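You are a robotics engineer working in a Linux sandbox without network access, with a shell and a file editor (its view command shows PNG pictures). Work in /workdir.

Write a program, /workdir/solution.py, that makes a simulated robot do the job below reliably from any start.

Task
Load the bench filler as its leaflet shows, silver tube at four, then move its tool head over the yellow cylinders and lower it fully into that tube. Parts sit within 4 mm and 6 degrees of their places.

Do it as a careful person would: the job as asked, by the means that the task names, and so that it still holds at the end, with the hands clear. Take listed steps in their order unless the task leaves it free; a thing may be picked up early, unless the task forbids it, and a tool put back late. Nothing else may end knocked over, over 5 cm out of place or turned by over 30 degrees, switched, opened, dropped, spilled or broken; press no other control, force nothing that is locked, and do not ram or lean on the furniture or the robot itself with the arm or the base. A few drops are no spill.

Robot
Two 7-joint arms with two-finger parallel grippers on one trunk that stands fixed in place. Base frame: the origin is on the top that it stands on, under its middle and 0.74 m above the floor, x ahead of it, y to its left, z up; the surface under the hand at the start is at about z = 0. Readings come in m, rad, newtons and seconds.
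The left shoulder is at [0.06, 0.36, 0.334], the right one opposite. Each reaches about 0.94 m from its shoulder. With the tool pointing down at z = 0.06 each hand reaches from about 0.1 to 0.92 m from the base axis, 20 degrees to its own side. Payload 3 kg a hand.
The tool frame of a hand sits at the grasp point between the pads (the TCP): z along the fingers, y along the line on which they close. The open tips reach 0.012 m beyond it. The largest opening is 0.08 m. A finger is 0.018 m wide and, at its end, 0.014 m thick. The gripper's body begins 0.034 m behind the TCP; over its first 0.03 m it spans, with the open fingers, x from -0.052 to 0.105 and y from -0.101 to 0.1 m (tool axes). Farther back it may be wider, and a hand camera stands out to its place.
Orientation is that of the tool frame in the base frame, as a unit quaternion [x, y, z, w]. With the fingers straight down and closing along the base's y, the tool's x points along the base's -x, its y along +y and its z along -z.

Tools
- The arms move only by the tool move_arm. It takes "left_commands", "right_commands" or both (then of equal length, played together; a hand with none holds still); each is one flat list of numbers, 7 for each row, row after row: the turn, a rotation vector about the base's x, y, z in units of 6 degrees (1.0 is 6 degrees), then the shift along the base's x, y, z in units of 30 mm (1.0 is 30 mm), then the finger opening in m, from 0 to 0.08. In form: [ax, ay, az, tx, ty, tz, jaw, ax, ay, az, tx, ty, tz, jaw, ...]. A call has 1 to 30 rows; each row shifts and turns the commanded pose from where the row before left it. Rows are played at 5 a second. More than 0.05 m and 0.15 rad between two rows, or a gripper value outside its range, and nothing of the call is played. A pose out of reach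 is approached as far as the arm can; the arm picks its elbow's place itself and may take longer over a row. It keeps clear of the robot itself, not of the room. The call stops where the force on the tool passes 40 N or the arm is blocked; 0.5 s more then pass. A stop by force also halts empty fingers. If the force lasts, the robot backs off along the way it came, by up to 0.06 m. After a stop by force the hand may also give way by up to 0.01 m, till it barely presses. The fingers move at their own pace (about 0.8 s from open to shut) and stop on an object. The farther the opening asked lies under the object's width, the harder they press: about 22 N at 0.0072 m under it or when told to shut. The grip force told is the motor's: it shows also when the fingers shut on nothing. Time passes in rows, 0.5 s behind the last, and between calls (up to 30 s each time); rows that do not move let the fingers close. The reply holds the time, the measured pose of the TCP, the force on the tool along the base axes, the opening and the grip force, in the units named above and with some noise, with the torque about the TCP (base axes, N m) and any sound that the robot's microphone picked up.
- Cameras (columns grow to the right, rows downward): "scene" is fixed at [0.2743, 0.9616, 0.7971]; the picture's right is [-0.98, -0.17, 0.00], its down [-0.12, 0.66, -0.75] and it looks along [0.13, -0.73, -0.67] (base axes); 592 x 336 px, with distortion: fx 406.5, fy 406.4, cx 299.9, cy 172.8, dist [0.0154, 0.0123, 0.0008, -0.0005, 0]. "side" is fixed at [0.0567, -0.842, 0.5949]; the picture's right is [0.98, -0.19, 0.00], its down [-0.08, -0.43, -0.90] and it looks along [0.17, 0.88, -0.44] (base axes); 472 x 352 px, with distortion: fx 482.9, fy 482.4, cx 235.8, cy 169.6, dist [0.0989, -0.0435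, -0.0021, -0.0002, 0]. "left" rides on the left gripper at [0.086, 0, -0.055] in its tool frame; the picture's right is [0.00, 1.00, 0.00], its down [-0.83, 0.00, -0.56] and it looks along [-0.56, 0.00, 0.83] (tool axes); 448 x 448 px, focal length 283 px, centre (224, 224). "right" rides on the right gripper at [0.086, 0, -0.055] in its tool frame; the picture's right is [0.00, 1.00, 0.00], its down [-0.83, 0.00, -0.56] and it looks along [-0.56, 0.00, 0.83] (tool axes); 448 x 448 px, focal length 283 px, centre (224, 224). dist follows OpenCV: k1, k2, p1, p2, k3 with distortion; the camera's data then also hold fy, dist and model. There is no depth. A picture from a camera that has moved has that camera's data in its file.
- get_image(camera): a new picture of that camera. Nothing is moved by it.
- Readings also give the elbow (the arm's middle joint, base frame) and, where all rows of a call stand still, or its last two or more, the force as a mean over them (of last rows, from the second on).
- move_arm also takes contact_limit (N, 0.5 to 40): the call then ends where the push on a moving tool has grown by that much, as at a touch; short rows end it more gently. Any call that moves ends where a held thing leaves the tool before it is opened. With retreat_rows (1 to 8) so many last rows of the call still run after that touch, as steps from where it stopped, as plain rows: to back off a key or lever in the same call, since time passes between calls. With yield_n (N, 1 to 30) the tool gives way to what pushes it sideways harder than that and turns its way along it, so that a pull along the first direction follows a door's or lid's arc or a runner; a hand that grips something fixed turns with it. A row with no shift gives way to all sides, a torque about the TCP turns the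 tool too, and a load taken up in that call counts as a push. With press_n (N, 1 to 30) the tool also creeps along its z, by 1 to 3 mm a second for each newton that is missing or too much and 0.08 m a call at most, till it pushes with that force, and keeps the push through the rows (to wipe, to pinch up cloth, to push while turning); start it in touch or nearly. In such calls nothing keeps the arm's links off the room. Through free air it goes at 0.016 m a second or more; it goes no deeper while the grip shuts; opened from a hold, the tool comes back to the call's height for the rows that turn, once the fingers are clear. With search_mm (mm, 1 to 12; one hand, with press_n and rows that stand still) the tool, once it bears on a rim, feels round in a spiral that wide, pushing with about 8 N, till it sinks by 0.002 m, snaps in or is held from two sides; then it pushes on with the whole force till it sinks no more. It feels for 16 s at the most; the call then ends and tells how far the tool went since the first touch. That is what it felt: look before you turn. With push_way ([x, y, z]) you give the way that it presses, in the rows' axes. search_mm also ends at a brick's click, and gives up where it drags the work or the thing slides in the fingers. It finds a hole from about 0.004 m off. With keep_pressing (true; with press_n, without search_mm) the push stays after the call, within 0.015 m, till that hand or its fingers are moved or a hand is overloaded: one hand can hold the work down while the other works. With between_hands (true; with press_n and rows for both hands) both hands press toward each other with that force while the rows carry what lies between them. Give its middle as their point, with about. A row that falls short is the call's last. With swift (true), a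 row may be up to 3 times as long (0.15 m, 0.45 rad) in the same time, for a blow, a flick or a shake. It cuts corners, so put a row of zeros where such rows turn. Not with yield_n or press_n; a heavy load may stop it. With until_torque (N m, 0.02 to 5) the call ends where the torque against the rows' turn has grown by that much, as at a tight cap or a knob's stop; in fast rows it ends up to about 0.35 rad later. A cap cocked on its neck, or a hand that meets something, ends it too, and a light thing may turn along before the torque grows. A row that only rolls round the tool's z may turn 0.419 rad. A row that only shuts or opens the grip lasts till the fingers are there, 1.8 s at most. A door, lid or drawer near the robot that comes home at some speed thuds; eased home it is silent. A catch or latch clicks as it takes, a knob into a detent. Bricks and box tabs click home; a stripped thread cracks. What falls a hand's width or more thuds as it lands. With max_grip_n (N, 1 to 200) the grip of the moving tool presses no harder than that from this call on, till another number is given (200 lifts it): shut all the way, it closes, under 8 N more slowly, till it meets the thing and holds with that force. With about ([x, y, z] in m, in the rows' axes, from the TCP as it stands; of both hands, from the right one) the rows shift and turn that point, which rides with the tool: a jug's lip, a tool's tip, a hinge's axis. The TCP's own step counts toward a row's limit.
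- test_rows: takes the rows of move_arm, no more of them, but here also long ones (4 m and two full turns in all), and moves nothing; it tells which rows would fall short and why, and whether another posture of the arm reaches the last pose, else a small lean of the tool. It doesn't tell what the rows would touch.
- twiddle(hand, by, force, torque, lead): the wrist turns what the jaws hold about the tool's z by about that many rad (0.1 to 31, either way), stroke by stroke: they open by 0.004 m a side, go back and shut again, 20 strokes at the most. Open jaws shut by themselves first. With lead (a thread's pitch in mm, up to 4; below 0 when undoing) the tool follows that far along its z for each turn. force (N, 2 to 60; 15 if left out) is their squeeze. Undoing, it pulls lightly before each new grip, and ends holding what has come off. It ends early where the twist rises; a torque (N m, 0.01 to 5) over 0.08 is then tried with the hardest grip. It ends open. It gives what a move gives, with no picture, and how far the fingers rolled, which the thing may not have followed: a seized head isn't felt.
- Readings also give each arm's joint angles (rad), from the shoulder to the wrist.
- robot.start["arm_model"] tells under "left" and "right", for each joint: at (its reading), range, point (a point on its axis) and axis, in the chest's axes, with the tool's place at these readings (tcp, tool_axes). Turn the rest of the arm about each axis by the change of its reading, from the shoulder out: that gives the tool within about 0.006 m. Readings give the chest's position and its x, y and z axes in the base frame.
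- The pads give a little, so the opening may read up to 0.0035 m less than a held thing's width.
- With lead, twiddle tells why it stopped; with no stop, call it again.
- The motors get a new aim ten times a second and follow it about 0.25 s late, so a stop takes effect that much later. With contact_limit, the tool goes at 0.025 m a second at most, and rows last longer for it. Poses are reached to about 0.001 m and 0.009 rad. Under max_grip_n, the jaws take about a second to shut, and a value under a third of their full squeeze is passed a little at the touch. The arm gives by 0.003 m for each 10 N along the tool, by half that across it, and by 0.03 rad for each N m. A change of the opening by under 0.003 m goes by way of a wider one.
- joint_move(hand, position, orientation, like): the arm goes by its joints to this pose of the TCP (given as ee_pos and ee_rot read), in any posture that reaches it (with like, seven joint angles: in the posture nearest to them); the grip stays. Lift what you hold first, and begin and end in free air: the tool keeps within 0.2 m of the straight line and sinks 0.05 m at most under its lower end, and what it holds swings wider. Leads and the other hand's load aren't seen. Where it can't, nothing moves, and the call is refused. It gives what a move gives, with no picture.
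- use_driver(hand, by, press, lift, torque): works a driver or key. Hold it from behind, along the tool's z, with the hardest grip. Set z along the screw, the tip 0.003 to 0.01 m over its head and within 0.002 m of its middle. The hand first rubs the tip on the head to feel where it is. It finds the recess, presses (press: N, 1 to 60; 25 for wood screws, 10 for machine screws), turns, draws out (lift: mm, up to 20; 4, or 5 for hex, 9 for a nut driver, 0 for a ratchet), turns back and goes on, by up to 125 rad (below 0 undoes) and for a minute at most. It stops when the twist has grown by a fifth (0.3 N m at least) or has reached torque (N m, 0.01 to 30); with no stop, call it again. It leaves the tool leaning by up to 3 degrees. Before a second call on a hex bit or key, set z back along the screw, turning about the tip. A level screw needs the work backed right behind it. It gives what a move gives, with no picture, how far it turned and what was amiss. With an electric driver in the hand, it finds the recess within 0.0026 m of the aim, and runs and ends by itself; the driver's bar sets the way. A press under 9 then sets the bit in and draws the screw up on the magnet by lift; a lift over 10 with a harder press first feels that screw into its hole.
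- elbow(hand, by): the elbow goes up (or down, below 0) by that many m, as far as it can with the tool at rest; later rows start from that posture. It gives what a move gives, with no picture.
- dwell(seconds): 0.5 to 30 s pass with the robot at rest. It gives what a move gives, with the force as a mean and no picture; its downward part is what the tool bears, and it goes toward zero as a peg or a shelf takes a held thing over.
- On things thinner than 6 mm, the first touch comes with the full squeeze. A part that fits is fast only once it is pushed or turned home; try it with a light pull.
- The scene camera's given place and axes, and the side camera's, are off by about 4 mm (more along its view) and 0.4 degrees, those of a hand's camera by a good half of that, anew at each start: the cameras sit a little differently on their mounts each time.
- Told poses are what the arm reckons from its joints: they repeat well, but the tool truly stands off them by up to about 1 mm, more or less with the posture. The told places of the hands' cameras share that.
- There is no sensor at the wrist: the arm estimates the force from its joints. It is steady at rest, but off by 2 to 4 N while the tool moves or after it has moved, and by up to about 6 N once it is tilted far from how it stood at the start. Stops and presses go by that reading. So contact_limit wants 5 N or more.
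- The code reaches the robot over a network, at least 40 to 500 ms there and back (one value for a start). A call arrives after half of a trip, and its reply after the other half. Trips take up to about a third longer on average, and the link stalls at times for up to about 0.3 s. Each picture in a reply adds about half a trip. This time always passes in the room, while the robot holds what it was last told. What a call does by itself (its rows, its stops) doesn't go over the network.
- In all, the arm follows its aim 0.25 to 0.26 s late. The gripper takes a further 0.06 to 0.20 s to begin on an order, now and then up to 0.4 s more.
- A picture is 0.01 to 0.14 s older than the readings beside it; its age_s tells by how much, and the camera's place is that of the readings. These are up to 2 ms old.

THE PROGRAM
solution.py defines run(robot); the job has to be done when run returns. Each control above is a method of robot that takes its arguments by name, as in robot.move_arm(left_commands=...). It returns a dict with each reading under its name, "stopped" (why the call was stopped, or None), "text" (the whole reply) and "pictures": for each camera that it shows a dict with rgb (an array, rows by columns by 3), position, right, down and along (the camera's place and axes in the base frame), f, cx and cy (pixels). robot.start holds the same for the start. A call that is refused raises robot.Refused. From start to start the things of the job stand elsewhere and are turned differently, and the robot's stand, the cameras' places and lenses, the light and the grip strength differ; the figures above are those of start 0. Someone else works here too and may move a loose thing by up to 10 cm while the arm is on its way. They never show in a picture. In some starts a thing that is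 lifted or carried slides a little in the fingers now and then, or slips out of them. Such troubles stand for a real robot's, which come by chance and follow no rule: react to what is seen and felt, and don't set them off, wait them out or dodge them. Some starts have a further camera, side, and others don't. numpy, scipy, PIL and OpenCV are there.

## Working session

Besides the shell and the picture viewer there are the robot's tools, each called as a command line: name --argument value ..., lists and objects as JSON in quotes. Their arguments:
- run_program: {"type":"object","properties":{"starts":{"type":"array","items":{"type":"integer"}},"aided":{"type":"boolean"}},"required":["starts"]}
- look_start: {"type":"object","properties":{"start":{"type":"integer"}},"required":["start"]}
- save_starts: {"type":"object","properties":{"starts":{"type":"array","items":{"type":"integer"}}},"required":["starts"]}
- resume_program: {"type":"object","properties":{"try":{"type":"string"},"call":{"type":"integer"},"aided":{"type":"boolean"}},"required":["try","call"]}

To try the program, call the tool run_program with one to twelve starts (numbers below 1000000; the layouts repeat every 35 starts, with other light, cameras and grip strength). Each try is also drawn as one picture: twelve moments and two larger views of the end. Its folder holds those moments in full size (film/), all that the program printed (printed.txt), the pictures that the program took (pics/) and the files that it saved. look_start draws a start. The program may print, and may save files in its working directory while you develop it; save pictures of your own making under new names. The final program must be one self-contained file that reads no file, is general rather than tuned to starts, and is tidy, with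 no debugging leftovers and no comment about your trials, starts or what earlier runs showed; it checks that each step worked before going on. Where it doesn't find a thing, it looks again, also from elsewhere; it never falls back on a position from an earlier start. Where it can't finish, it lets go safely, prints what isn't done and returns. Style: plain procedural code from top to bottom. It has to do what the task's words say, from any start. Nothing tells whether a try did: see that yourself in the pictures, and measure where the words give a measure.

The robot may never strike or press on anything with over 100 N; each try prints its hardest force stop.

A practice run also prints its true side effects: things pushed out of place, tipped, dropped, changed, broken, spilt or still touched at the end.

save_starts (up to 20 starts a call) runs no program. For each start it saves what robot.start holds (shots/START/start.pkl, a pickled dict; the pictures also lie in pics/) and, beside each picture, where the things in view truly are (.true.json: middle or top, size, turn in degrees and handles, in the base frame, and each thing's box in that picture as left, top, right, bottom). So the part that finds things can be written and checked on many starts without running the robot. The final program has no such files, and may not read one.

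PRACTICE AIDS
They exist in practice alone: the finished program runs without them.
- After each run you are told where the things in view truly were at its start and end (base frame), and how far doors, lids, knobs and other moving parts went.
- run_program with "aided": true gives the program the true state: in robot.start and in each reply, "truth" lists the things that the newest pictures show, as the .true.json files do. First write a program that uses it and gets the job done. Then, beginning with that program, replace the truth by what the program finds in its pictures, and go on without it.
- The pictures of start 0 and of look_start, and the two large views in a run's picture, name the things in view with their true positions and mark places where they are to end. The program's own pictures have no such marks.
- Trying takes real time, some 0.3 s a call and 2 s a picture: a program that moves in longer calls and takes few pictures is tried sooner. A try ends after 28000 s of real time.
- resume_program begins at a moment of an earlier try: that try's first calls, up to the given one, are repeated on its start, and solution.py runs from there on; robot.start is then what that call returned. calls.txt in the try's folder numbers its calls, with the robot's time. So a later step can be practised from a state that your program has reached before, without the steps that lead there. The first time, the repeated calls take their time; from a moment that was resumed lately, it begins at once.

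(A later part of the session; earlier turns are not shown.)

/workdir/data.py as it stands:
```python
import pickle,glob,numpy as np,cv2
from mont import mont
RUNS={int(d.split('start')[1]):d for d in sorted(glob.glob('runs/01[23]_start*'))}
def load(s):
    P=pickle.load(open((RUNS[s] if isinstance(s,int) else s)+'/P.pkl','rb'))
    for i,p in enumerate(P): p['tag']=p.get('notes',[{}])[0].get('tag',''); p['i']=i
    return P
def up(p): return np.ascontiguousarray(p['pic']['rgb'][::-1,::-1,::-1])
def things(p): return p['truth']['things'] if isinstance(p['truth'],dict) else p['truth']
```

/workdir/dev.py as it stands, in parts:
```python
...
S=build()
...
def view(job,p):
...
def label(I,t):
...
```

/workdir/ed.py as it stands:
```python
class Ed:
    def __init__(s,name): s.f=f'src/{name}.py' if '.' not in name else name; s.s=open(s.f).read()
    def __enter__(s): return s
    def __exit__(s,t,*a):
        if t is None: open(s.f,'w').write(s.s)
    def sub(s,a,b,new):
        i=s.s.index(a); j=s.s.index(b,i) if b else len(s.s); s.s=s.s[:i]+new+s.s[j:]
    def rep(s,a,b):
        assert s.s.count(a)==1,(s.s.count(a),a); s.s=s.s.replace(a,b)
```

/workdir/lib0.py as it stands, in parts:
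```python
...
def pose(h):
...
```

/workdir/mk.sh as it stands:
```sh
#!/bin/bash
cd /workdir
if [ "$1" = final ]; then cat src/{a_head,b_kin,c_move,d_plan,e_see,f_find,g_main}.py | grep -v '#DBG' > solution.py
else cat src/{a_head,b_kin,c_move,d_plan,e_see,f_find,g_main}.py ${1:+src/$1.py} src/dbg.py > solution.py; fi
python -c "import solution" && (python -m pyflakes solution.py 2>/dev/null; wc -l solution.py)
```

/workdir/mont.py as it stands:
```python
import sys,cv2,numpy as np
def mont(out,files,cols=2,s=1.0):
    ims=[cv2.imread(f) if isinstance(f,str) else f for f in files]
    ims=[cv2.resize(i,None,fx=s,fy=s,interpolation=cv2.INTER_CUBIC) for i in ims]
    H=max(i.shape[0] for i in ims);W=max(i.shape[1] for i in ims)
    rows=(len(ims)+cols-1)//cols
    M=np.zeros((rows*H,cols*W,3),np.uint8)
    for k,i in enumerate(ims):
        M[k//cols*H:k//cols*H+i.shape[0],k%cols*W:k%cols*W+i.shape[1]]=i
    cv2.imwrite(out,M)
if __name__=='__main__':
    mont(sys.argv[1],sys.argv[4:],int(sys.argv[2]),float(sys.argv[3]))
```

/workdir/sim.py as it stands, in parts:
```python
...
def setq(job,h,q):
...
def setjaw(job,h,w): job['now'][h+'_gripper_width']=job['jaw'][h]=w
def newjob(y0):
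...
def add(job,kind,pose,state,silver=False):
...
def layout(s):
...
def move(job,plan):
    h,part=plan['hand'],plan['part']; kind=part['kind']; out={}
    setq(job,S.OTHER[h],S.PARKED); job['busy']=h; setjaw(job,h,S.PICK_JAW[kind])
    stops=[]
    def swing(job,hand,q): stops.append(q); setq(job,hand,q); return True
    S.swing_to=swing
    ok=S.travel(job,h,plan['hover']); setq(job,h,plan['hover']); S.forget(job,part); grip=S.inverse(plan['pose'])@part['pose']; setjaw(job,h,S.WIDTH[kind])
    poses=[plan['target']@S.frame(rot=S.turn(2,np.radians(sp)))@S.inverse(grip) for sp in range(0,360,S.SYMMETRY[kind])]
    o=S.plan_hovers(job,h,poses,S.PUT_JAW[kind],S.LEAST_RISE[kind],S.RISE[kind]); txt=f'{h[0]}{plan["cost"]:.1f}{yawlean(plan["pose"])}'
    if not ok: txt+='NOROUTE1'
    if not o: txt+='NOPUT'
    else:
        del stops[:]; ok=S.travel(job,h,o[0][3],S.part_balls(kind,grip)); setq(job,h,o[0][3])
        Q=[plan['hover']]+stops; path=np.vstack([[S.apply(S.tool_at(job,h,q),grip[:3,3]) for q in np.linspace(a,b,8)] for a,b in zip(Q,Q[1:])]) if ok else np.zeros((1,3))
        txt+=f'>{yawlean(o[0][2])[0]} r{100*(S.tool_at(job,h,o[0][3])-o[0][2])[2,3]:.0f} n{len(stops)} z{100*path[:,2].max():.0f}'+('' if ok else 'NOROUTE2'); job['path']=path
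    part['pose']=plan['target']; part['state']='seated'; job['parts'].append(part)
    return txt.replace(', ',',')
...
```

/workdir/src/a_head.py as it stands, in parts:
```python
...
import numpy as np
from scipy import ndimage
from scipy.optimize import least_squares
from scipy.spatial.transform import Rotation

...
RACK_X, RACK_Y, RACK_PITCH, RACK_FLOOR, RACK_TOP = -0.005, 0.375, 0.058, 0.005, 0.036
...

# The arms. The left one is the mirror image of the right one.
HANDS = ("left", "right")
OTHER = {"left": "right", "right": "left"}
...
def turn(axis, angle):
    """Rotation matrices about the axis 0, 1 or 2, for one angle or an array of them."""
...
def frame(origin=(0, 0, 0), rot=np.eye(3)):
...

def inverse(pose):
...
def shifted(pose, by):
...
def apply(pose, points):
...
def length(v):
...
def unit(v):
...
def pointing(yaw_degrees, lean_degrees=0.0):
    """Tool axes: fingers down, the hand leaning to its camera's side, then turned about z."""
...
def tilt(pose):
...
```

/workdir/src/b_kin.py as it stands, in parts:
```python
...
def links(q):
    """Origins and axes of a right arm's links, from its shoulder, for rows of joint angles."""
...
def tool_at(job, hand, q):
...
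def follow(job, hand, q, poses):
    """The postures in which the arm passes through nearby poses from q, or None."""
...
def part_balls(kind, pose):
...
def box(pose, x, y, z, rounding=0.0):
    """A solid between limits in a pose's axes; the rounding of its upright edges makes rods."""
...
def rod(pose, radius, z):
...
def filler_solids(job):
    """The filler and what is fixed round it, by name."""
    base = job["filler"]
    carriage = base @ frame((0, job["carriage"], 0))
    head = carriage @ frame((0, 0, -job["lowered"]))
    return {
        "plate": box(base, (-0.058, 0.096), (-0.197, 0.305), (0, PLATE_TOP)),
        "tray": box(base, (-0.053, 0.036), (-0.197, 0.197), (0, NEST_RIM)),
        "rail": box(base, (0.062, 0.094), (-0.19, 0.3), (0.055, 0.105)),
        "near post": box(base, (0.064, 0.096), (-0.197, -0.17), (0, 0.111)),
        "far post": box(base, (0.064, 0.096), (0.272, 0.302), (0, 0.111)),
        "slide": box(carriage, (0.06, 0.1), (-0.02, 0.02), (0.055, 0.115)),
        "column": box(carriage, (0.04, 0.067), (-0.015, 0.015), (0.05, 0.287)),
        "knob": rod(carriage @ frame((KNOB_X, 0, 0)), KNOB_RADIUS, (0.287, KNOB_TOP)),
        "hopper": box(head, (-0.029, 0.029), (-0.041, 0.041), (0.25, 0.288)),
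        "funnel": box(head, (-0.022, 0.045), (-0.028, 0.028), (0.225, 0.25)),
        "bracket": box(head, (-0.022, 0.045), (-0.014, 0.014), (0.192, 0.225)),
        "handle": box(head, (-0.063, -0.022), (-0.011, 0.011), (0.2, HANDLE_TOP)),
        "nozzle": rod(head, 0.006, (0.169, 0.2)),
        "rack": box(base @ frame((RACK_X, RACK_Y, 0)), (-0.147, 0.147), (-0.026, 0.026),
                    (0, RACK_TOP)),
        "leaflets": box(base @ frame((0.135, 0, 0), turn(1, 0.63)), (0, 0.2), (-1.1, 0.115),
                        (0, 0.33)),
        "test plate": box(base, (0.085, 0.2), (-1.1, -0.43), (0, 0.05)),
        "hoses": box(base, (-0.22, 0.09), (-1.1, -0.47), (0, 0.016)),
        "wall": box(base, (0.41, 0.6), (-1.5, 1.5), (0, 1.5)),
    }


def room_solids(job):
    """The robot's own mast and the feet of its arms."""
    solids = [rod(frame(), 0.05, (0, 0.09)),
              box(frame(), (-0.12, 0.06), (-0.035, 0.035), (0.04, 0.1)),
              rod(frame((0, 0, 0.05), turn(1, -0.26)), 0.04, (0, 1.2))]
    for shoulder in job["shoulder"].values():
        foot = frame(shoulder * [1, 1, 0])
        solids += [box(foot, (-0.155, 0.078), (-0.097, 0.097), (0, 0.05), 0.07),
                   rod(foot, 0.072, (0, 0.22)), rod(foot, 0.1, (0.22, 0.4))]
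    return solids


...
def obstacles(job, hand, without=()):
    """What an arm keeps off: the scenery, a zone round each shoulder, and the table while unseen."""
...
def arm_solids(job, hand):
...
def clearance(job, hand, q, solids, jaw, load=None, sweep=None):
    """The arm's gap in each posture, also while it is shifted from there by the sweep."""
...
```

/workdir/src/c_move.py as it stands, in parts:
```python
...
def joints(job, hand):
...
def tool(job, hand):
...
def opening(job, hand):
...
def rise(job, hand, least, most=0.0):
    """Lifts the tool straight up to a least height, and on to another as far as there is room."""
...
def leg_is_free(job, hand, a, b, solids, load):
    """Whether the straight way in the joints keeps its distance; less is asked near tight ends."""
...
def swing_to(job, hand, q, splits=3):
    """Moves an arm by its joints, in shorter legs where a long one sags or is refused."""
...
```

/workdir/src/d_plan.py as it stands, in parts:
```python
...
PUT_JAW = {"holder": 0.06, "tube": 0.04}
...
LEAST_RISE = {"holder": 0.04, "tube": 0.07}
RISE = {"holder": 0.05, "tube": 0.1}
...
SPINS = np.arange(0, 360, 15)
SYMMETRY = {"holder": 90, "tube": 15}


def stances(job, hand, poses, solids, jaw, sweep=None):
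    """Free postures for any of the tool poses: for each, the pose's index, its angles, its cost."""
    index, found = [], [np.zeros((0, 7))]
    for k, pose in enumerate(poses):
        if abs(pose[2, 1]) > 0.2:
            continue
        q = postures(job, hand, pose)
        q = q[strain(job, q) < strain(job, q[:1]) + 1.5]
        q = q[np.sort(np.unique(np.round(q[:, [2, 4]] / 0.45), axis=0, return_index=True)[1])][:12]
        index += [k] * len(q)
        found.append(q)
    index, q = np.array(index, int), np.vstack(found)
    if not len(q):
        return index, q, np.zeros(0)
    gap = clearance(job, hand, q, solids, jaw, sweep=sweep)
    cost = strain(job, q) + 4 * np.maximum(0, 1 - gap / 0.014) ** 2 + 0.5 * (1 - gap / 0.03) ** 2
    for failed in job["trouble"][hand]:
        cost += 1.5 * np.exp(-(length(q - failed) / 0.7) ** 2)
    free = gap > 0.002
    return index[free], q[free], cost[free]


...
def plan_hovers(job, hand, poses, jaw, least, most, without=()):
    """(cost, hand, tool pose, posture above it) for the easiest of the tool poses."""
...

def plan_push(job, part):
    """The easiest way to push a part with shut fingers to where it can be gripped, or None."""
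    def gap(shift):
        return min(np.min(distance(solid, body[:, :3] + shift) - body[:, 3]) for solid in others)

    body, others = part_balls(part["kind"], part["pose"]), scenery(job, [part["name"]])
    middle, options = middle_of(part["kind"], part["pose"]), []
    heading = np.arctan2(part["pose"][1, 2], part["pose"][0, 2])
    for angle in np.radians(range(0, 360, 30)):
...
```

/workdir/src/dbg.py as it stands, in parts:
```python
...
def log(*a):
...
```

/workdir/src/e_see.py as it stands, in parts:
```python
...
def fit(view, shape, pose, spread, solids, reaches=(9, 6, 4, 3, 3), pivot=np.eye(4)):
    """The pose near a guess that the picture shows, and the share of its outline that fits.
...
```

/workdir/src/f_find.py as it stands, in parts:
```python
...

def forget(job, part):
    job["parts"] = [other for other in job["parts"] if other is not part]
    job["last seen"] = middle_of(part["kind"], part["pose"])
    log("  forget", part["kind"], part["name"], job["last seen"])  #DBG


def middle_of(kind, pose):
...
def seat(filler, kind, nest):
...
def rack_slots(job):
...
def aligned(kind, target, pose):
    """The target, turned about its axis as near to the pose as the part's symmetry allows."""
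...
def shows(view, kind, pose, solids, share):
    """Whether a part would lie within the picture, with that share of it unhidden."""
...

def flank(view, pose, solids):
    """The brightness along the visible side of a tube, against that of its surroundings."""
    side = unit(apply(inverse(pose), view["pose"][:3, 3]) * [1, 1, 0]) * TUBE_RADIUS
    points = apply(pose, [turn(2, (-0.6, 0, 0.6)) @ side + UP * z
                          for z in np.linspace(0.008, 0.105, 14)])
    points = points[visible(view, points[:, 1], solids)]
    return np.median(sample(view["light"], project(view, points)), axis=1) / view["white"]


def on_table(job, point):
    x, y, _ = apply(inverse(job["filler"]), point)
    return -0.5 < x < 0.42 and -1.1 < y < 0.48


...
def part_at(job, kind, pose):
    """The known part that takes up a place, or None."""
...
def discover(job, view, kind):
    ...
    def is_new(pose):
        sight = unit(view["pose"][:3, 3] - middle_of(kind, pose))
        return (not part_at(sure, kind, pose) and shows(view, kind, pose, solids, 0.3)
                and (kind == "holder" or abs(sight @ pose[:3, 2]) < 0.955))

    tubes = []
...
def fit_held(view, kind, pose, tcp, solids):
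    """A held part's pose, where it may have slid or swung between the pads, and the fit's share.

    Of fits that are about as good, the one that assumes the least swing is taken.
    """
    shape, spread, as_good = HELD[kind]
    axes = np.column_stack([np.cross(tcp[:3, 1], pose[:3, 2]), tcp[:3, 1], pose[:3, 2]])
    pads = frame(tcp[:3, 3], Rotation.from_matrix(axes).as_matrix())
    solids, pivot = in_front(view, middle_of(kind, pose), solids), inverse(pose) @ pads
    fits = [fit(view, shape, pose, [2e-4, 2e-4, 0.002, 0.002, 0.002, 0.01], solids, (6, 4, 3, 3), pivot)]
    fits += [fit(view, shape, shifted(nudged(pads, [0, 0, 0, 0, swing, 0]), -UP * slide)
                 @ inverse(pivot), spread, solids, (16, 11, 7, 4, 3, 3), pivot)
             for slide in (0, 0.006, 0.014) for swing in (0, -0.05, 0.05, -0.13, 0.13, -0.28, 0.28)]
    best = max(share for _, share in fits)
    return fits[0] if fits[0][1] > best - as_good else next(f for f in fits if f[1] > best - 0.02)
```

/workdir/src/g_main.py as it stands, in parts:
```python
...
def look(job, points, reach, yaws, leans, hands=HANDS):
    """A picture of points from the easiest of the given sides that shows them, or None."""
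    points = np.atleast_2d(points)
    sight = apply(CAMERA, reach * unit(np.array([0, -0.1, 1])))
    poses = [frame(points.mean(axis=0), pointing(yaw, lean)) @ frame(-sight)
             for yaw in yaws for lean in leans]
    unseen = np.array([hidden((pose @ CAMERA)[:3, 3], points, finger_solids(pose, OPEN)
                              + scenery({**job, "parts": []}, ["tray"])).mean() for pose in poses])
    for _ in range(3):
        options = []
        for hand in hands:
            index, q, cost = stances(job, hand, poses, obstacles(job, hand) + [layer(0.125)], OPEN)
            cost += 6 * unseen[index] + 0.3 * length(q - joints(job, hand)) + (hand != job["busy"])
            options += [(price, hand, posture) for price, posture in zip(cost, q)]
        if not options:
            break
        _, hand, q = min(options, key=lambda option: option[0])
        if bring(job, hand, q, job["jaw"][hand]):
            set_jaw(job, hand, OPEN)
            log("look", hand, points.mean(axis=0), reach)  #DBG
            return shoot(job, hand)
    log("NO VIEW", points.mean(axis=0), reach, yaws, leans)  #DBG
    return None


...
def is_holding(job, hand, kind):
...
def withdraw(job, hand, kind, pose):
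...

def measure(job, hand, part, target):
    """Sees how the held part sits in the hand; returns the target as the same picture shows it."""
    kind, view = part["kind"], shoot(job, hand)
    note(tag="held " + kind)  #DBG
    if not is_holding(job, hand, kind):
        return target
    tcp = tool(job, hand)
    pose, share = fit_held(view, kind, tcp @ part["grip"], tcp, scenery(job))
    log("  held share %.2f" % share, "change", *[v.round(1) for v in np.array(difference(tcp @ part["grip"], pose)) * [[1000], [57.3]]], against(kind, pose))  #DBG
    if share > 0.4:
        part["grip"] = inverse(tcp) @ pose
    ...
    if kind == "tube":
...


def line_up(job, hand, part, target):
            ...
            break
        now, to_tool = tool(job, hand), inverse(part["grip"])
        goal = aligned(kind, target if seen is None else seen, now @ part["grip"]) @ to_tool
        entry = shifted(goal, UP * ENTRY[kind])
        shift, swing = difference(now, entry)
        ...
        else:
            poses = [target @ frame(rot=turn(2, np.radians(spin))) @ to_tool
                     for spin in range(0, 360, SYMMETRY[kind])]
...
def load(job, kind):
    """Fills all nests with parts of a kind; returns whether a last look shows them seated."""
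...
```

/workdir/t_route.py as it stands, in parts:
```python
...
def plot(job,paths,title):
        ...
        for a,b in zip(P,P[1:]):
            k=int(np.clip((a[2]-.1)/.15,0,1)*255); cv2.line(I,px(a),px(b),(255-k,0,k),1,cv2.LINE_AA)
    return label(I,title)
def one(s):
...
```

View /workdir/runs/019_start0/film.png

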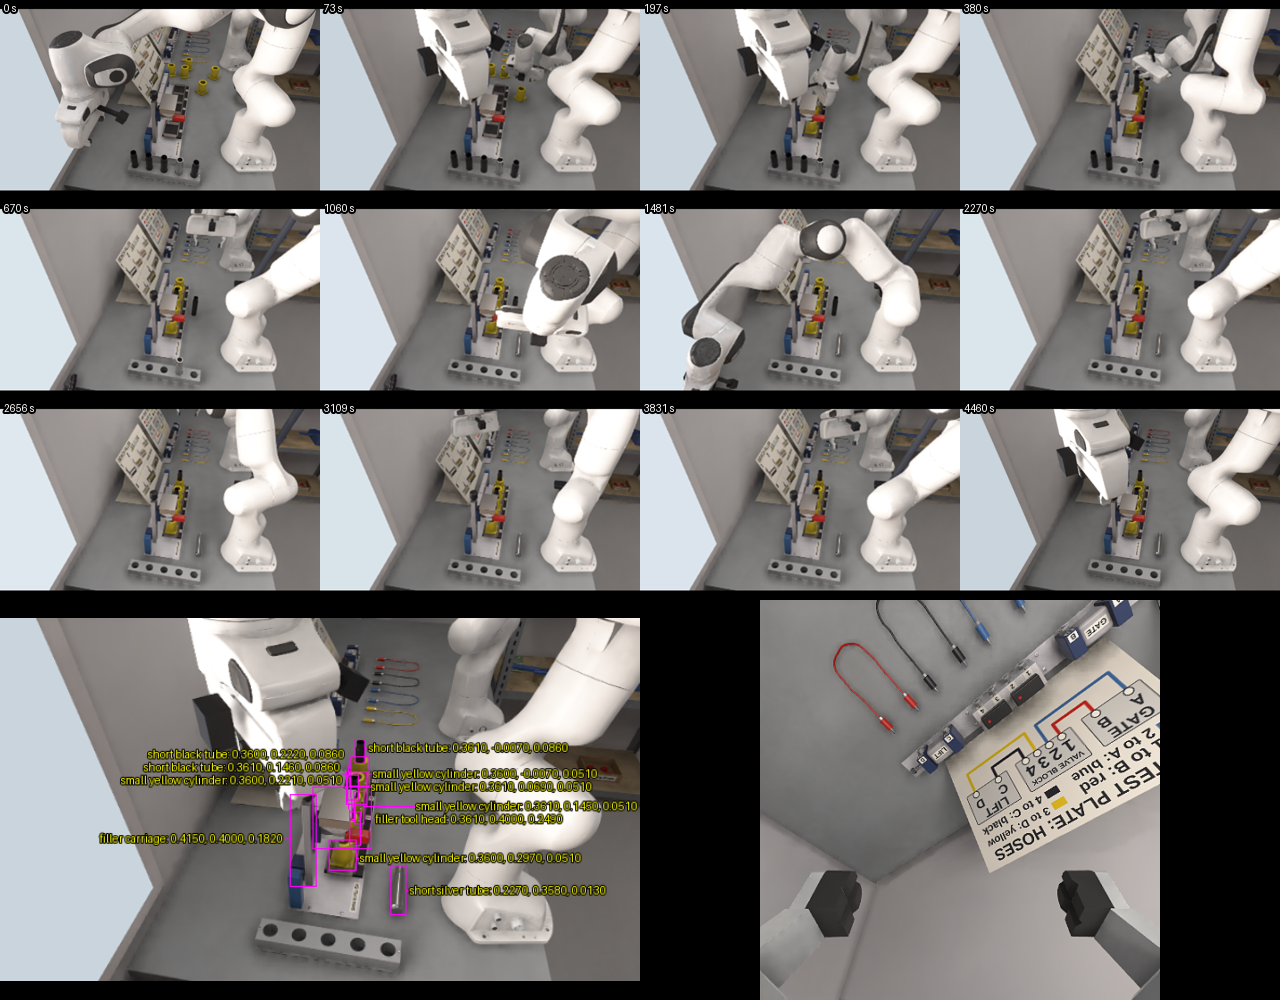

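```bash
cd /workdir; grep -h '^\[292 .*TEXT\|^\[293 .*TEXT' runs/019_start6/log.txt | cut -c170-520; cat > t24.py <<'EOF'
import pickle,numpy as np,cv2
from mont import mont
from dev import label
ims=[]
for s in (0,6,1,3,10,12):
    D=pickle.load(open(f'shots/{s}/start.pkl','rb')); p=D['pictures']['scene']; I=np.ascontiguousarray(p['rgb'][...,::-1]); R=np.column_stack([p['right'],p['down'],p['along']])
    def px(q):
        l=(np.array(q)-p['position'])@R; return (int(p['cx']+p['f']*l[0]/l[2]),int(p['cy']+p['f']*l[1]/l[2]))
    for x,c in((0.65,(0,0,255)),(0.7,(0,255,0)),(0.75,(255,0,0)),(0.8,(0,255,255))):
        for y in np.arange(0.2,0.8,0.05): cv2.circle(I,px((x,y,0)),1,c,-1)
    ims.append(label(cv2.resize(I,(592,336)),str(s)))
mont('v/a.png',ims,2,1)
EOF
python t24.py
```

```text
easured one ['stopped (left hand): the force on the tool passed its limit at 40 N (the readings are from after the stop); the commanded pose is now the measured one']
easured one ['stopped (left hand): the force on the tool passed its limit at 40 N (the readings are from after the stop); the commanded pose is now the measured one']
```

View /workdir/v/a.png

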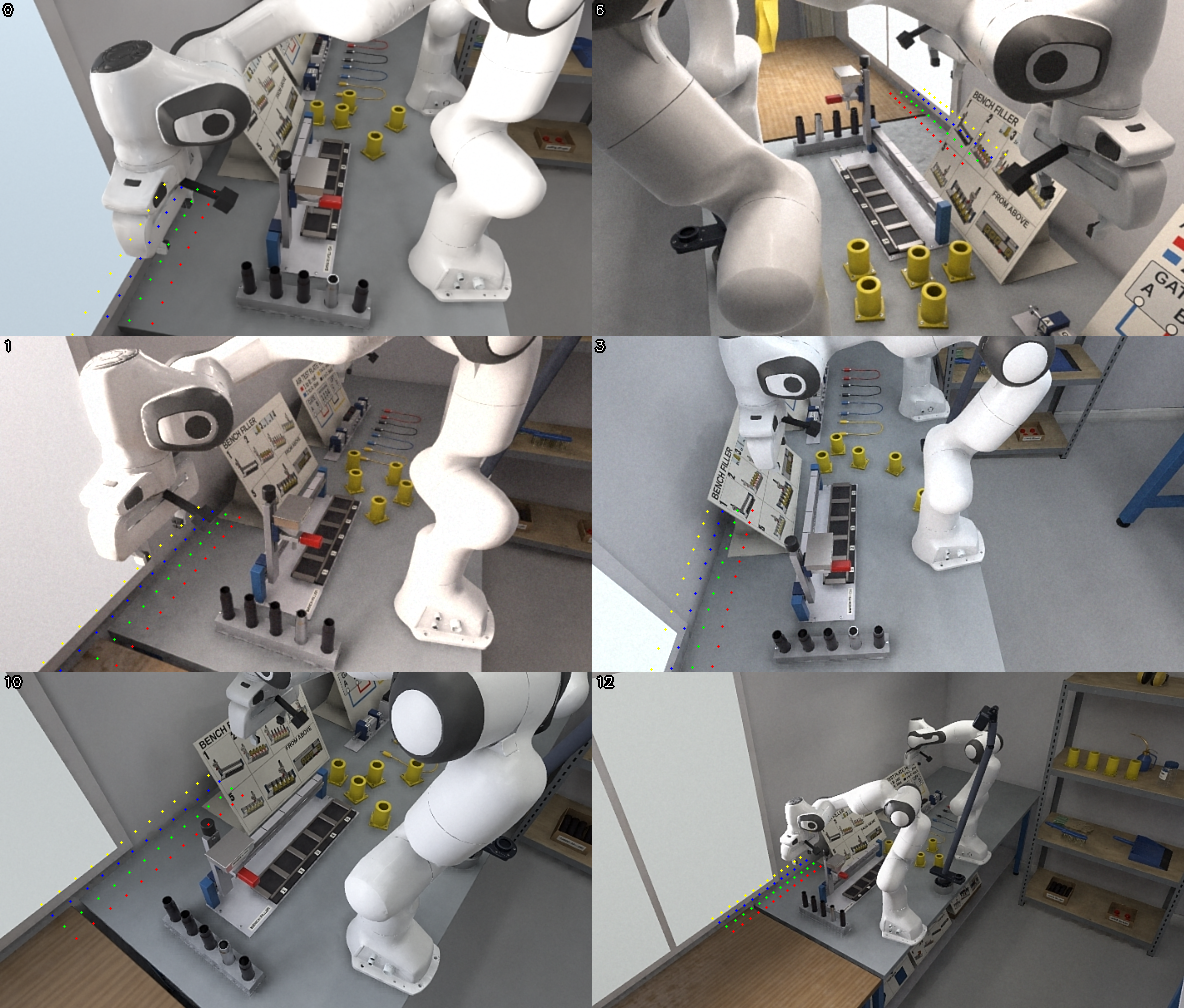

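```bash
cd /workdir; cat > t25.py <<'EOF'
from dev import *
import pickle,glob
ims=[]
for d,I in(('019_start6',(68,69,70)),('019_start0',(36,37)),('019_start3',(116,117,118)),('019_start1',(55,56,61,62))):
    P=load('runs/'+d)
    for i in I: ims.append(label(cv2.resize(up(P[i]),(300,300)),f'{d[4:]} {i} {P[i]["tag"]}'))
mont('v/a.png',ims,4,1)
X=np.array([[*D['left_ee_pos'],*D['right_ee_pos']] for f in glob.glob('shots/*/start.pkl') for D in [pickle.load(open(f,'rb'))]]); print(len(X),X.min(0),X.max(0))
EOF
python t25.py; grep -h 'CARRY tube.*0.17 *0.48\|CARRY tube.*0.1[67][0-9]* 0.4[78]' -A7 runs/019_start1/log.txt | cut -c1-170 | head -10; tail -5 runs/019_start1/log.txt | cut -c1-150
```

```text
35 [ 0.195   0.0202  0.2885  0.3609 -0.5242  0.2868] [ 0.5855  0.771   0.3962  0.6618 -0.0601  0.3925]
[363 653 p56] CARRY tube 23 left cost 4.29 [0.1683 0.4767 0.017 ] [-0.01 -0.71 -0.71] to [0.3595 0.119  0.0283] [-0.3  -0.32 -0.95  3.01  0.04  1.05  0.39]
[365 658 p56]  jm left [0.3119 0.2325 0.2841] qerr 0.007
[366 660 p56]  jm left [0.1683 0.4767 0.317 ] qerr 0.017
[367 662 p56]  jm left [0.1683 0.4767 0.117 ] qerr 0.013
[370 665 p57]   locate tube lying 0.54 true [0.169, 0.431, 0.013] err [ 0.1  0.  -0. ] tilt 90.0/90 yaw 0.0
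[370 665 p57]   adjust [  0.6 -90.2  -0.1] [ -11.9    0.2 -179.4]
[371 668 p57] PUSH tube right cost 8.19 [0.2902 0.1941 0.0305] [ 0.42 -0.04 -0.91] [-0.0071 -0.0696  0.    ] [ 1.83  0.61 -0.6   2.09 -0.22  0.48  1.63]
[372 678 p57]  jm left [0.3963 0.6432 0.5425] qerr 0.026
--
[440 881 p67] CARRY tube 30 left cost 4.26 [0.1659 0.4793 0.017 ] [-0.03 -0.71 -0.71] to [0.3595 0.119  0.0283] [-0.67 -0.22 -0.51  3.    0.2   1.08  0.24]
[513 1094 p84]   locate tube free 0.35 true [0.277, 0.504, 0.013] err [114.2 -94.6  75.5] tilt 26.6/90 yaw 0.0
[513 1094 p84]   locate tube free 0.47 true [0.36, 0.195, 0.086] err [166.2 -25.9 -28.9] tilt 78.5/0 yaw 0.0
[513 1094 p84]   shine [(1.28, 0.75, True)]
[514 1108 p84]  jm left [0.3963 0.6432 0.5425] qerr 0.030
[514 1108 p84] cpu 299
```

View /workdir/v/a.png

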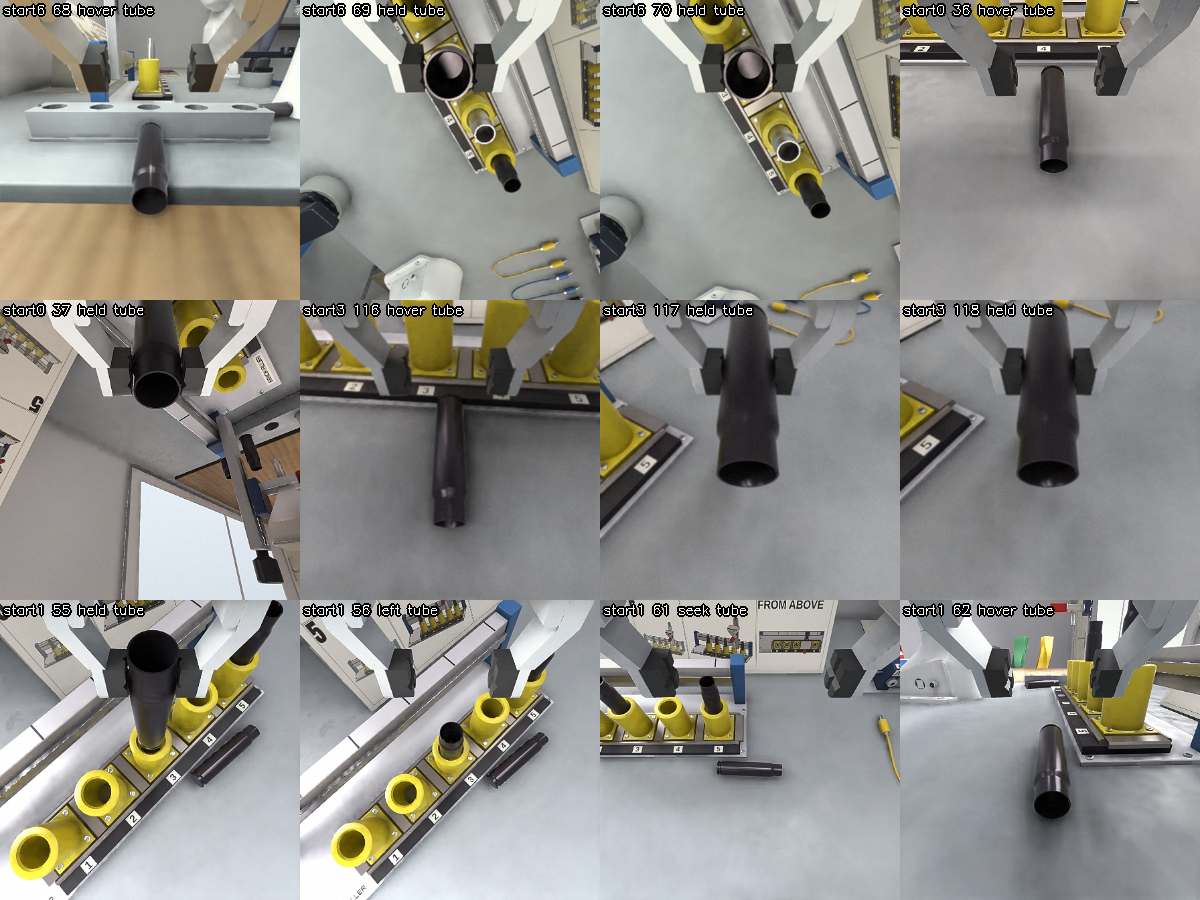

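```bash
cd /workdir; cat > p3.py <<'EOF'
from ed import Ed
with Ed('a_head') as e:
    e.rep('''from scipy import ndimage
from scipy.optimize import least_squares
''','''from scipy import ndimage, sparse
from scipy.optimize import least_squares
from scipy.sparse.csgraph import dijkstra
from scipy.spatial import KDTree
''')
with Ed('b_kin') as e:
    e.rep('''        "wall": box(base, (0.41, 0.6), (-1.5, 1.5), (0, 1.5)),
''','')
    e.rep('''    """The robot's own mast and the feet of its arms."""
    solids = [rod(frame(), 0.05, (0, 0.09)),
''','''    """The wall behind the table, the robot's own mast and the feet of its arms."""
    solids = [box(frame(), (WALL_X, 1.2), (-1.5, 1.5), (0, 1.5)),
              rod(frame(), 0.05, (0, 0.09)),
''')
with Ed('a_head') as e:
    e.rep('''# The arms. The left one is the mirror image of the right one.
''','''# The robot faces a wall. Its left arm is the mirror image of the right one.
WALL_X = 0.705
''')
with Ed('f_find') as e:
    e.rep('''    x, y, _ = apply(inverse(job["filler"]), point)
    return -0.5 < x < 0.42 and -1.1 < y < 0.48
''','''    return -0.14 < point[0] < WALL_X + 0.02 and -1.1 < apply(inverse(job["filler"]), point)[1] < 0.65
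''')
    e.rep('''    fits = [fit(view, shape, pose, [2e-4''','''    if end_on(view, kind, pose):
        return pose, 0.0
    fits = [fit(view, shape, pose, [2e-4''')
    e.rep('''        sight = unit(view["pose"][:3, 3] - middle_of(kind, pose))
        return (not part_at(sure, kind, pose) and shows(view, kind, pose, solids, 0.3)
                and (kind == "holder" or abs(sight @ pose[:3, 2]) < 0.955))
''','''        return (not part_at(sure, kind, pose) and not end_on(view, kind, pose)
                and shows(view, kind, pose, solids, 0.3))
''')
    e.rep('''def flank(''','''def end_on(view, kind, pose):
    """Whether a tube is seen so nearly along its axis that its outline tells little."""
    sight = unit(view["pose"][:3, 3] - middle_of(kind, pose))
    return kind == "tube" and abs(sight @ pose[:3, 2]) > 0.955


def flank(''')
with Ed('d_plan') as e:
    e.rep('''def stances(job, hand, poses, solids, jaw, sweep=None):''','''def stances(job, hand, poses, solids, jaw, sweep=None, load=None):''')
    e.rep('''    gap = clearance(job, hand, q, solids, jaw, sweep=sweep)
''','''    gap = clearance(job, hand, q, solids, jaw, load, sweep)
''')
    e.rep('''SYMMETRY = {"holder": 90, "tube": 15}
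''','''SYMMETRY = {"holder": 90, "tube": 15}

# Tubes are carried upright and low over a lane of bare table, round the head and behind the
# rail, so that one that falls stays standing there instead of rolling away.
LANE = np.array([(-0.15, 0.42), (0.17, 0.42), (0.17, 0.2), (0.12, 0.152), (0.12, -0.152)])
LANE_HEIGHTS = (0.05, 0.085, 0.125, 0.165)
STRIDE = 0.061
''')
    e.rep('''def plan_push(''','''def plan_put(job, hand, part, target):
    """The hovers from which the held part can be lowered on to the target."""
    kind = part["kind"]
    poses = [target @ frame(rot=turn(2, np.radians(spin))) @ inverse(part["grip"])
             for spin in range(0, 360, SYMMETRY[kind])]
    return plan_hovers(job, hand, poses, PUT_JAW[kind], LEAST_RISE[kind], RISE[kind])


def lane_spots(job, part, target):
    """Places a stride apart from a tube that stands by the lane to its target; else none."""
    lane = np.vstack([np.linspace(a, b, 60, endpoint=False) for a, b in zip(LANE, LANE[1:])])
    start, end = apply(inverse(job["filler"]), [part["pose"][:3, 3], target[:3, 3]])[:, :2]
    first, last = length(lane - start).argmin(), length(lane - end).argmin()
    if part["kind"] != "tube" or tilt(part["pose"]) > 0.3 or length(lane[first] - start) > 0.1:
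        return []
    corners = [start, lane[first], *LANE[first // 60 + 1:last // 60 + 1], lane[last], end]
    return [spot for a, b in zip(corners, corners[1:]) if length(b - a) > 0.01
            for spot in np.linspace(a, b, int(length(b - a) / STRIDE) + 1, endpoint=False)]


def plan_lane(job, hand, part, target):
    """Postures a short step apart that take the held tube along the lane to a hover, or none."""
    solids = obstacles(job, hand) + arm_solids(job, OTHER[hand])
    load, spots = part_balls("tube", part["grip"]), lane_spots(job, part, target)
    ways = np.array(list(itertools.product(LANE_HEIGHTS, np.radians(range(0, 360, 20)))))
    stops = [(joints(job, hand), 0, 0.0)]
    for rank, spot in enumerate(spots):
        poses = [job["filler"] @ frame((*spot, z), turn(2, spin)) @ inverse(part["grip"])
                 for z, spin in ways]
        index, q, cost = stances(job, hand, poses, solids, opening(job, hand), load=load)
        stops += zip(q, itertools.repeat(rank), 0.3 * cost + 12 * ways[index, 0])
    stops += [(q, len(spots), cost) for cost, _, _, q in plan_put(job, hand, part, target)]
    q, rank, price = map(np.array, zip(*stops))
    pairs = KDTree(q).query_pairs(0.9, output_type="ndarray")
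    pairs = np.vstack([pairs, pairs[:, ::-1]])
    i, j = pairs[np.isin(rank[pairs[:, 1]] - rank[pairs[:, 0]], (0, 1))].T
    cost = price[j] + 3 * length(q[i] - q[j]) ** 2
    for _ in range(60):
        spent, before = dijkstra(sparse.csr_matrix((cost, (i, j)), (len(q), len(q))), indices=0,
                                 return_predecessors=True)
        spent[rank < len(spots)] = np.inf
        if not np.isfinite(spent).any():
            break
        chain = [spent.argmin()]
        while chain[0] != 0:
            chain.insert(0, before[chain[0]])
        blocked = [(a, b) for a, b in zip(chain, chain[1:])
                   if not leg_is_free(job, hand, q[a], q[b], solids, load)]
        if not blocked:
            log("lane", len(chain), "tries", _, "cost %.1f" % spent.min())  #DBG
            return list(q[chain[1:]])
        for a, b in blocked:
            cost[(i == a) & (j == b)] = np.inf
    log("NO LANE", _)  #DBG
    return []


def plan_push(''')
with Ed('g_main') as e:
    e.sub('''            poses = [target @ frame(rot=turn(2, np.radians(spin))) @ to_tool''','''            if not options:
                break
            log("put plan''','''            options = plan_put(job, hand, part, target)
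''')
    e.rep('''        now, to_tool = tool(job, hand), inverse(part["grip"])
        goal = aligned(kind, target if seen is None else seen, now @ part["grip"]) @ to_tool
''','''        now, grip = tool(job, hand), part["grip"]
        goal = aligned(kind, target if seen is None else seen, now @ grip) @ inverse(grip)
''')
    e.rep('''    forget(job, part)
    withdraw(job, hand, kind, plan["pose"])
''','''    forget(job, part)
    lift_away(job, plan)
''')
    e.rep('''def measure(''','''def lift_away(job, plan):
    """Lifts the gripped part; a tube by the lane is taken along it till it is over its target."""
    hand, part, stops = plan["hand"], plan["part"], []
    if lane_spots(job, part, plan["target"]):
        rise(job, hand, plan["pose"][2, 3] + LANE_HEIGHTS[0] - RACK_FLOOR)
        if is_holding(job, hand, "tube"):
            stops = plan_lane(job, hand, part, plan["target"])
    if not stops:
        withdraw(job, hand, part["kind"], plan["pose"])
    for q in stops:
        if not swing_to(job, hand, q) or not is_holding(job, hand, "tube"):
            break


def measure(''')
with Ed('sim.py') as e:
    e.rep('''    if not o: txt+='NOPUT'
''','''    if not o: txt+='NOPUT'
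    elif S.lane_spots(job,part,plan['target']):
        q0=S.follow(job,h,plan['hover'],[S.shifted(plan['pose'],S.UP*z) for z in(.07,.045,.02,0,.02,.045)])[-1]; setq(job,h,q0); part['grip']=grip; L=[]; S.log=lambda *a:L.append(a)
        Q=[q0]+S.plan_lane(job,h,part,plan['target']); setq(job,h,Q[-1]); T=[S.tool_at(job,h,q)@grip for a,b in zip(Q,Q[1:]) for q in np.linspace(a,b,5)] or [np.eye(4)]
        job['path']=np.array([t[:3,3] for t in T]); txt+=' '+' '.join(map(str,L[-1]))+' t%.0f'%np.degrees(max(map(S.tilt,T)))
''')
with Ed('t_route.py') as e: e.rep("(a[2]-.1)/.15","(a[2]-.05)/.11")
EOF
python p3.py; ./mk.sh; OMP_NUM_THREADS=1 python t_route.py 6 0 1 2 10 3
```

```text
1981 solution.py
6 y0=0.35 | l2.0(45,-10) NO LANE 59 t0 | l1.9(45,-20) NO LANE 59 t0 | l1.7(45,-20) lane 15 tries 2 cost 16.1 t1 | l0.7(45,-20) lane 13 tries 24 cost 11.6 t0 | l4.6(-15,10) NO LANE 0 t0 27s
0 y0=0.4 | l1.9(-45,0) lane 18 tries 35 cost 22.9 t1 | l2.4(45,-20) lane 20 tries 18 cost 20.8 t0 | l1.6(120,-20) lane 15 tries 21 cost 16.8 t1 | l1.1(60,-20) NO LANE 59 t0 | l1.7(-150,20) lane 11 tries 40 cost 12.1 t1 29s
1 y0=0.45 | l2.3(-45,10) lane 19 tries 42 cost 22.7 t1 | l1.4(-30,-10) NO LANE 59 t0 | l1.3(120,-20) lane 15 tries 26 cost 14.7 t1 | l0.7(75,-20) lane 13 tries 39 cost 11.5 t0 | l1.9(-135,20) lane 15 tries 10 cost 17.5 t1 30s
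2 y0=0.45 | l2.0(45,-20) lane 17 tries 52 cost 15.4 t0 | l1.7(-45,10) NO LANE 59 t0 | l1.3(-30,-10) lane 17 tries 14 cost 16.4 t0 | l0.7(75,-20) lane 13 tries 39 cost 11.5 t0 | l1.9(-135,20) lane 15 tries 10 cost 17.5 t1 29s
10 y0=0.5 | l2.6(135,-20) lane 18 tries 36 cost 17.9 t0 | l0.9(45,-10) lane 19 tries 8 cost 17.6 t0 | l1.1(120,-20) lane 15 tries 58 cost 14.3 t1 | l0.9(90,-20) lane 16 tries 39 cost 14.4 t1 | l2.1(-135,20) lane 11 tries 10 cost 14.0 t1 28s
3 y0=0.55 | l2.5(135,-20) lane 18 tries 35 cost 17.4 t0 | l1.1(120,-20) NO LANE 59 t0 | l1.2(135,-20) lane 17 tries 42 cost 16.3 t1 | l0.7(75,-20) lane 13 tries 40 cost 11.5 t0 | l2.3(-90,20) lane 15 tries 14 cost 19.3 t1 30s
```

View /workdir/v/a.png

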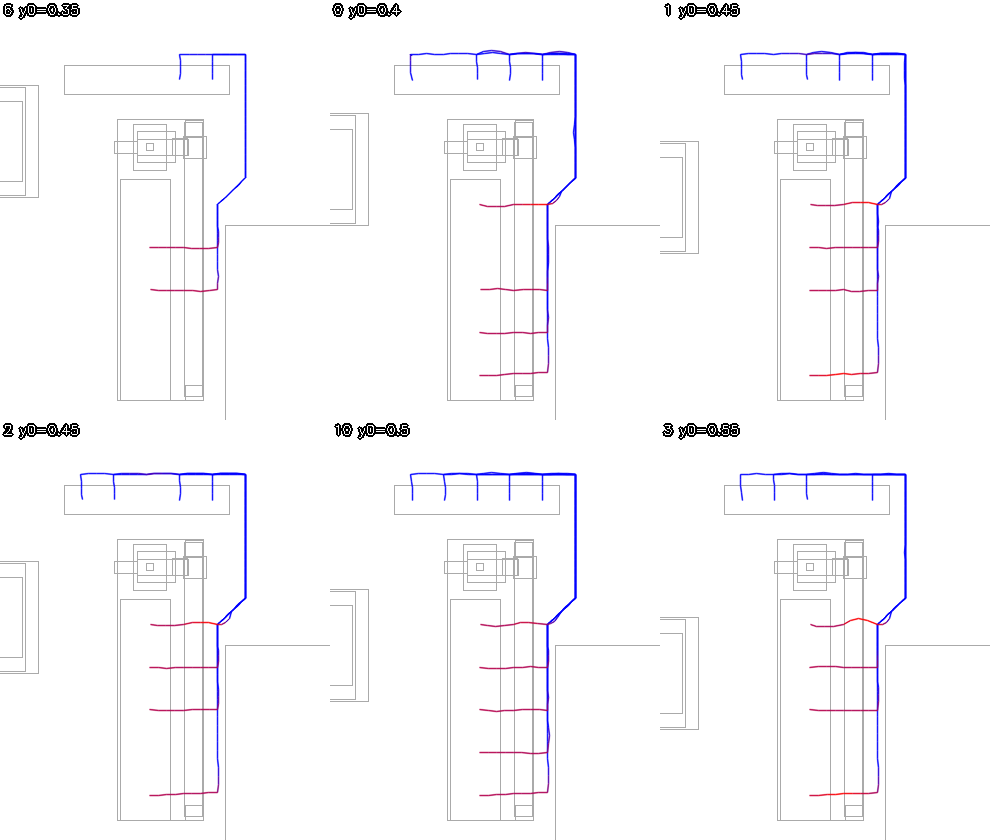

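```bash
cd /workdir; cat > p4.py <<'EOF'
from ed import Ed
with Ed('d_plan') as e:
    e.sub('''    pairs = KDTree(q)''','''    for _ in range(60):''','''    pairs = KDTree(q).query_pairs(0.9, output_type="ndarray")
    i, j = np.vstack([pairs, pairs[:, ::-1]]).T
    height = links(q)[0][6][:, 2]
    allowed = (rank[j] == rank[i]) | (rank[j] == rank[i] + 1) & (abs(height[j] - height[i]) < 0.03)
    i, j = i[allowed], j[allowed]
    cost = price[j] + 3 * length(q[i] - q[j]) ** 2
''')
    e.rep('''        for a, b in blocked:
''','''        if _ in (5, 30): log("  blocked", [(rank[a], rank[b], len(spots), round(height[a] + 0.232, 2), round(height[b] + 0.232, 2), (1000 * clearance(job, hand, np.linspace(q[a], q[b], 7), solids, 0.025, load)).round()) for a, b in blocked])  #DBG
        for a, b in blocked:
''')
with Ed('sim.py') as e: e.rep("' '.join(map(str,L[-1]))","' '.join(map(str,L[-1]+(L[1] if len(L)>2 else ()))).replace('np.int64','').replace('np.float64','')")
EOF
python p4.py;  OMP_NUM_THREADS=1 python t_route.py 6 0 1 2 10 3
```

```text
6 y0=0.35 | l2.0(45,-10) lane 19 tries 0 cost 18.7 t1 | l1.9(45,-20) lane 19 tries 1 cost 18.7 t1 | l1.7(45,-20) lane 16 tries 0 cost 17.2 t1 | l0.7(45,-20) lane 14 tries 0 cost 12.4 t0 | l4.6(-15,10) NO LANE 0 t0 15s
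0 y0=0.4 | l1.9(-45,0) lane 21 tries 5 cost 26.9 t0 | l2.4(45,-20) lane 21 tries 4 cost 22.0 t0 | l1.6(120,-20) lane 16 tries 1 cost 17.6 t1 | l1.1(60,-20) lane 17 tries 0 cost 16.5 t1 | l1.7(-150,20) lane 12 tries 1 cost 12.8 t1 16s
1 y0=0.45 | l2.3(-45,10) lane 20 tries 4 cost 24.1 t1 | l1.4(-30,-10) lane 19 tries 1 cost 19.6 t0 | l1.3(120,-20) lane 16 tries 0 cost 15.5 t1 | l0.7(75,-20) lane 14 tries 0 cost 12.1 t0 | l1.9(-135,20) lane 16 tries 6 cost 18.6 t2 16s
2 y0=0.45 | l2.0(45,-20) lane 18 tries 0 cost 16.1 t0 | l1.7(-45,10) lane 19 tries 4 cost 23.1 t1 | l1.3(-30,-10) lane 18 tries 0 cost 17.3 t0 | l0.7(75,-20) lane 14 tries 0 cost 12.1 t0 | l1.9(-135,20) lane 16 tries 6 cost 18.6 t2 16s
10 y0=0.5 | l2.6(135,-20) lane 19 tries 0 cost 18.9 t0 | l0.9(45,-10) lane 20 tries 0 cost 18.4 t0 | l1.1(120,-20) lane 16 tries 0 cost 15.1 t1 | l0.9(90,-20) lane 17 tries 0 cost 15.0 t1 | l2.1(-135,20) lane 12 tries 1 cost 14.4 t1 15s
3 y0=0.55 | l2.5(135,-20) lane 19 tries 0 cost 18.3 t0 | l1.1(120,-20) lane 17 tries 0 cost 16.2 t1 | l1.2(135,-20) lane 18 tries 0 cost 17.2 t1 | l0.7(75,-20) lane 14 tries 0 cost 12.2 t0 | l2.3(-90,20) lane 16 tries 13 cost 20.9 t2 15s
```

```bash
cd /workdir; sed -i '/log("  blocked"/d' src/d_plan.py; cat > t26.py <<'EOF'
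from sim import *
job=newjob(0.35); F=job['filler']
for n in S.NEST_Y: add(job,'holder',S.seat(F,'holder',n),'seated')
for n in (2,3,4,5): add(job,'tube',S.seat(F,'tube',n),'seated',n==4)
part=add(job,'tube',S.rack_slots(job)[0],'seated'); h='left'; setjaw(job,h,.025); sol=S.obstacles(job,h,[part['name']]); S.forget(job,part); O=[]
for lean in(-30,-20,-10,0,10,20,30,40):
    P=[part['pose']@S.frame(S.UP*.102,S.pointing(s,lean)) for s in S.SPINS]
    i,q,c=S.stances(job,h,P,sol,.042,S.UP*.07); O+=[(c[k],lean,S.SPINS[i[k]],q[k],P[i[k]]) for k in np.argsort(c)[:2]]
for c,lean,sp,q,pose in sorted(O,key=lambda o:o[0]):
    q0=S.follow(job,h,q,[S.shifted(pose,S.UP*z) for z in(.02,.045)])
    if q0 is None: print(round(c,1),lean,sp,'no rise'); continue
    setq(job,h,q0[-1]); part['grip']=S.inverse(pose)@part['pose']
    print(round(c,1),lean,sp,q.round(1),len(S.plan_lane(job,h,part,S.seat(F,'tube',1))),[round(o[0],1) for o in S.plan_put(job,h,part,S.seat(F,'tube',1))[:2]])
from collections import Counter
print(Counter(layout(s)[1] for s in range(35)))
EOF
python t26.py
```

```text
0.1 40 225 [-0.1 -0.1 -0.6  2.8  0.1  1.  -3. ] 15 [np.float64(2.7), np.float64(3.0)]
0.1 40 225 [-1.1 -0.1  0.5  2.8  0.2  1.  -3.1] 15 [np.float64(2.4), np.float64(2.8)]
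0.7 30 225 [ 0.6 -1.2 -1.6  2.9 -1.1  1.5 -2.1] 16 [np.float64(2.0), np.float64(2.0)]
0.7 -30 45 [ 0.6 -1.2 -1.6  2.9 -1.1  1.5  1. ] 16 [np.float64(2.8), np.float64(2.9)]
0.8 -30 45 [ 0.6 -1.4 -1.6  2.9 -1.1  1.6  1.1] 16 [np.float64(2.8), np.float64(2.9)]
0.8 30 225 [ 0.6 -1.  -1.6  2.9 -0.9  1.3 -2.3] 15 [np.float64(2.0), np.float64(2.0)]
2.4 10 345 [-1.1 -0.1  0.2  2.9 -2.5 -0.3  1.2] 0 [np.float64(2.4), np.float64(2.5)]
2.5 10 345 [-0.9 -0.  -0.1  2.9 -2.5 -0.3  1.3] 0 [np.float64(2.4), np.float64(2.5)]
2.5 -10 180 [-1.  -0.1 -0.   2.9 -2.5 -0.2 -1.6] 0 [np.float64(3.2), np.float64(3.2)]
2.6 -10 180 [-1.1 -0.1  0.1  3.  -2.4 -0.2 -1.7] 0 [np.float64(3.2), np.float64(3.2)]
2.9 0 255 no rise
2.9 0 345 no rise
3.5 -20 75 [-1.8 -1.1  1.5  3.   1.3  1.5 -0.3] 16 [np.float64(4.1), np.float64(4.1)]
3.5 -20 75 [ 1.4  1.1 -1.7  3.   1.3  1.5 -0.3] 15 [np.float64(4.1), np.float64(4.1)]
4.1 20 255 [-1.7 -1.1  1.5  3.   1.3  1.5 -3.4] 17 [np.float64(2.0), np.float64(2.1)]
4.2 20 255 [ 1.4  1.1 -1.7  3.   1.3  1.5 -3.4] 17 [np.float64(1.6), np.float64(1.8)]
Counter({0.45: 20, 0.55: 7, 0.4: 3, 0.5: 3, 0.35: 2})
```

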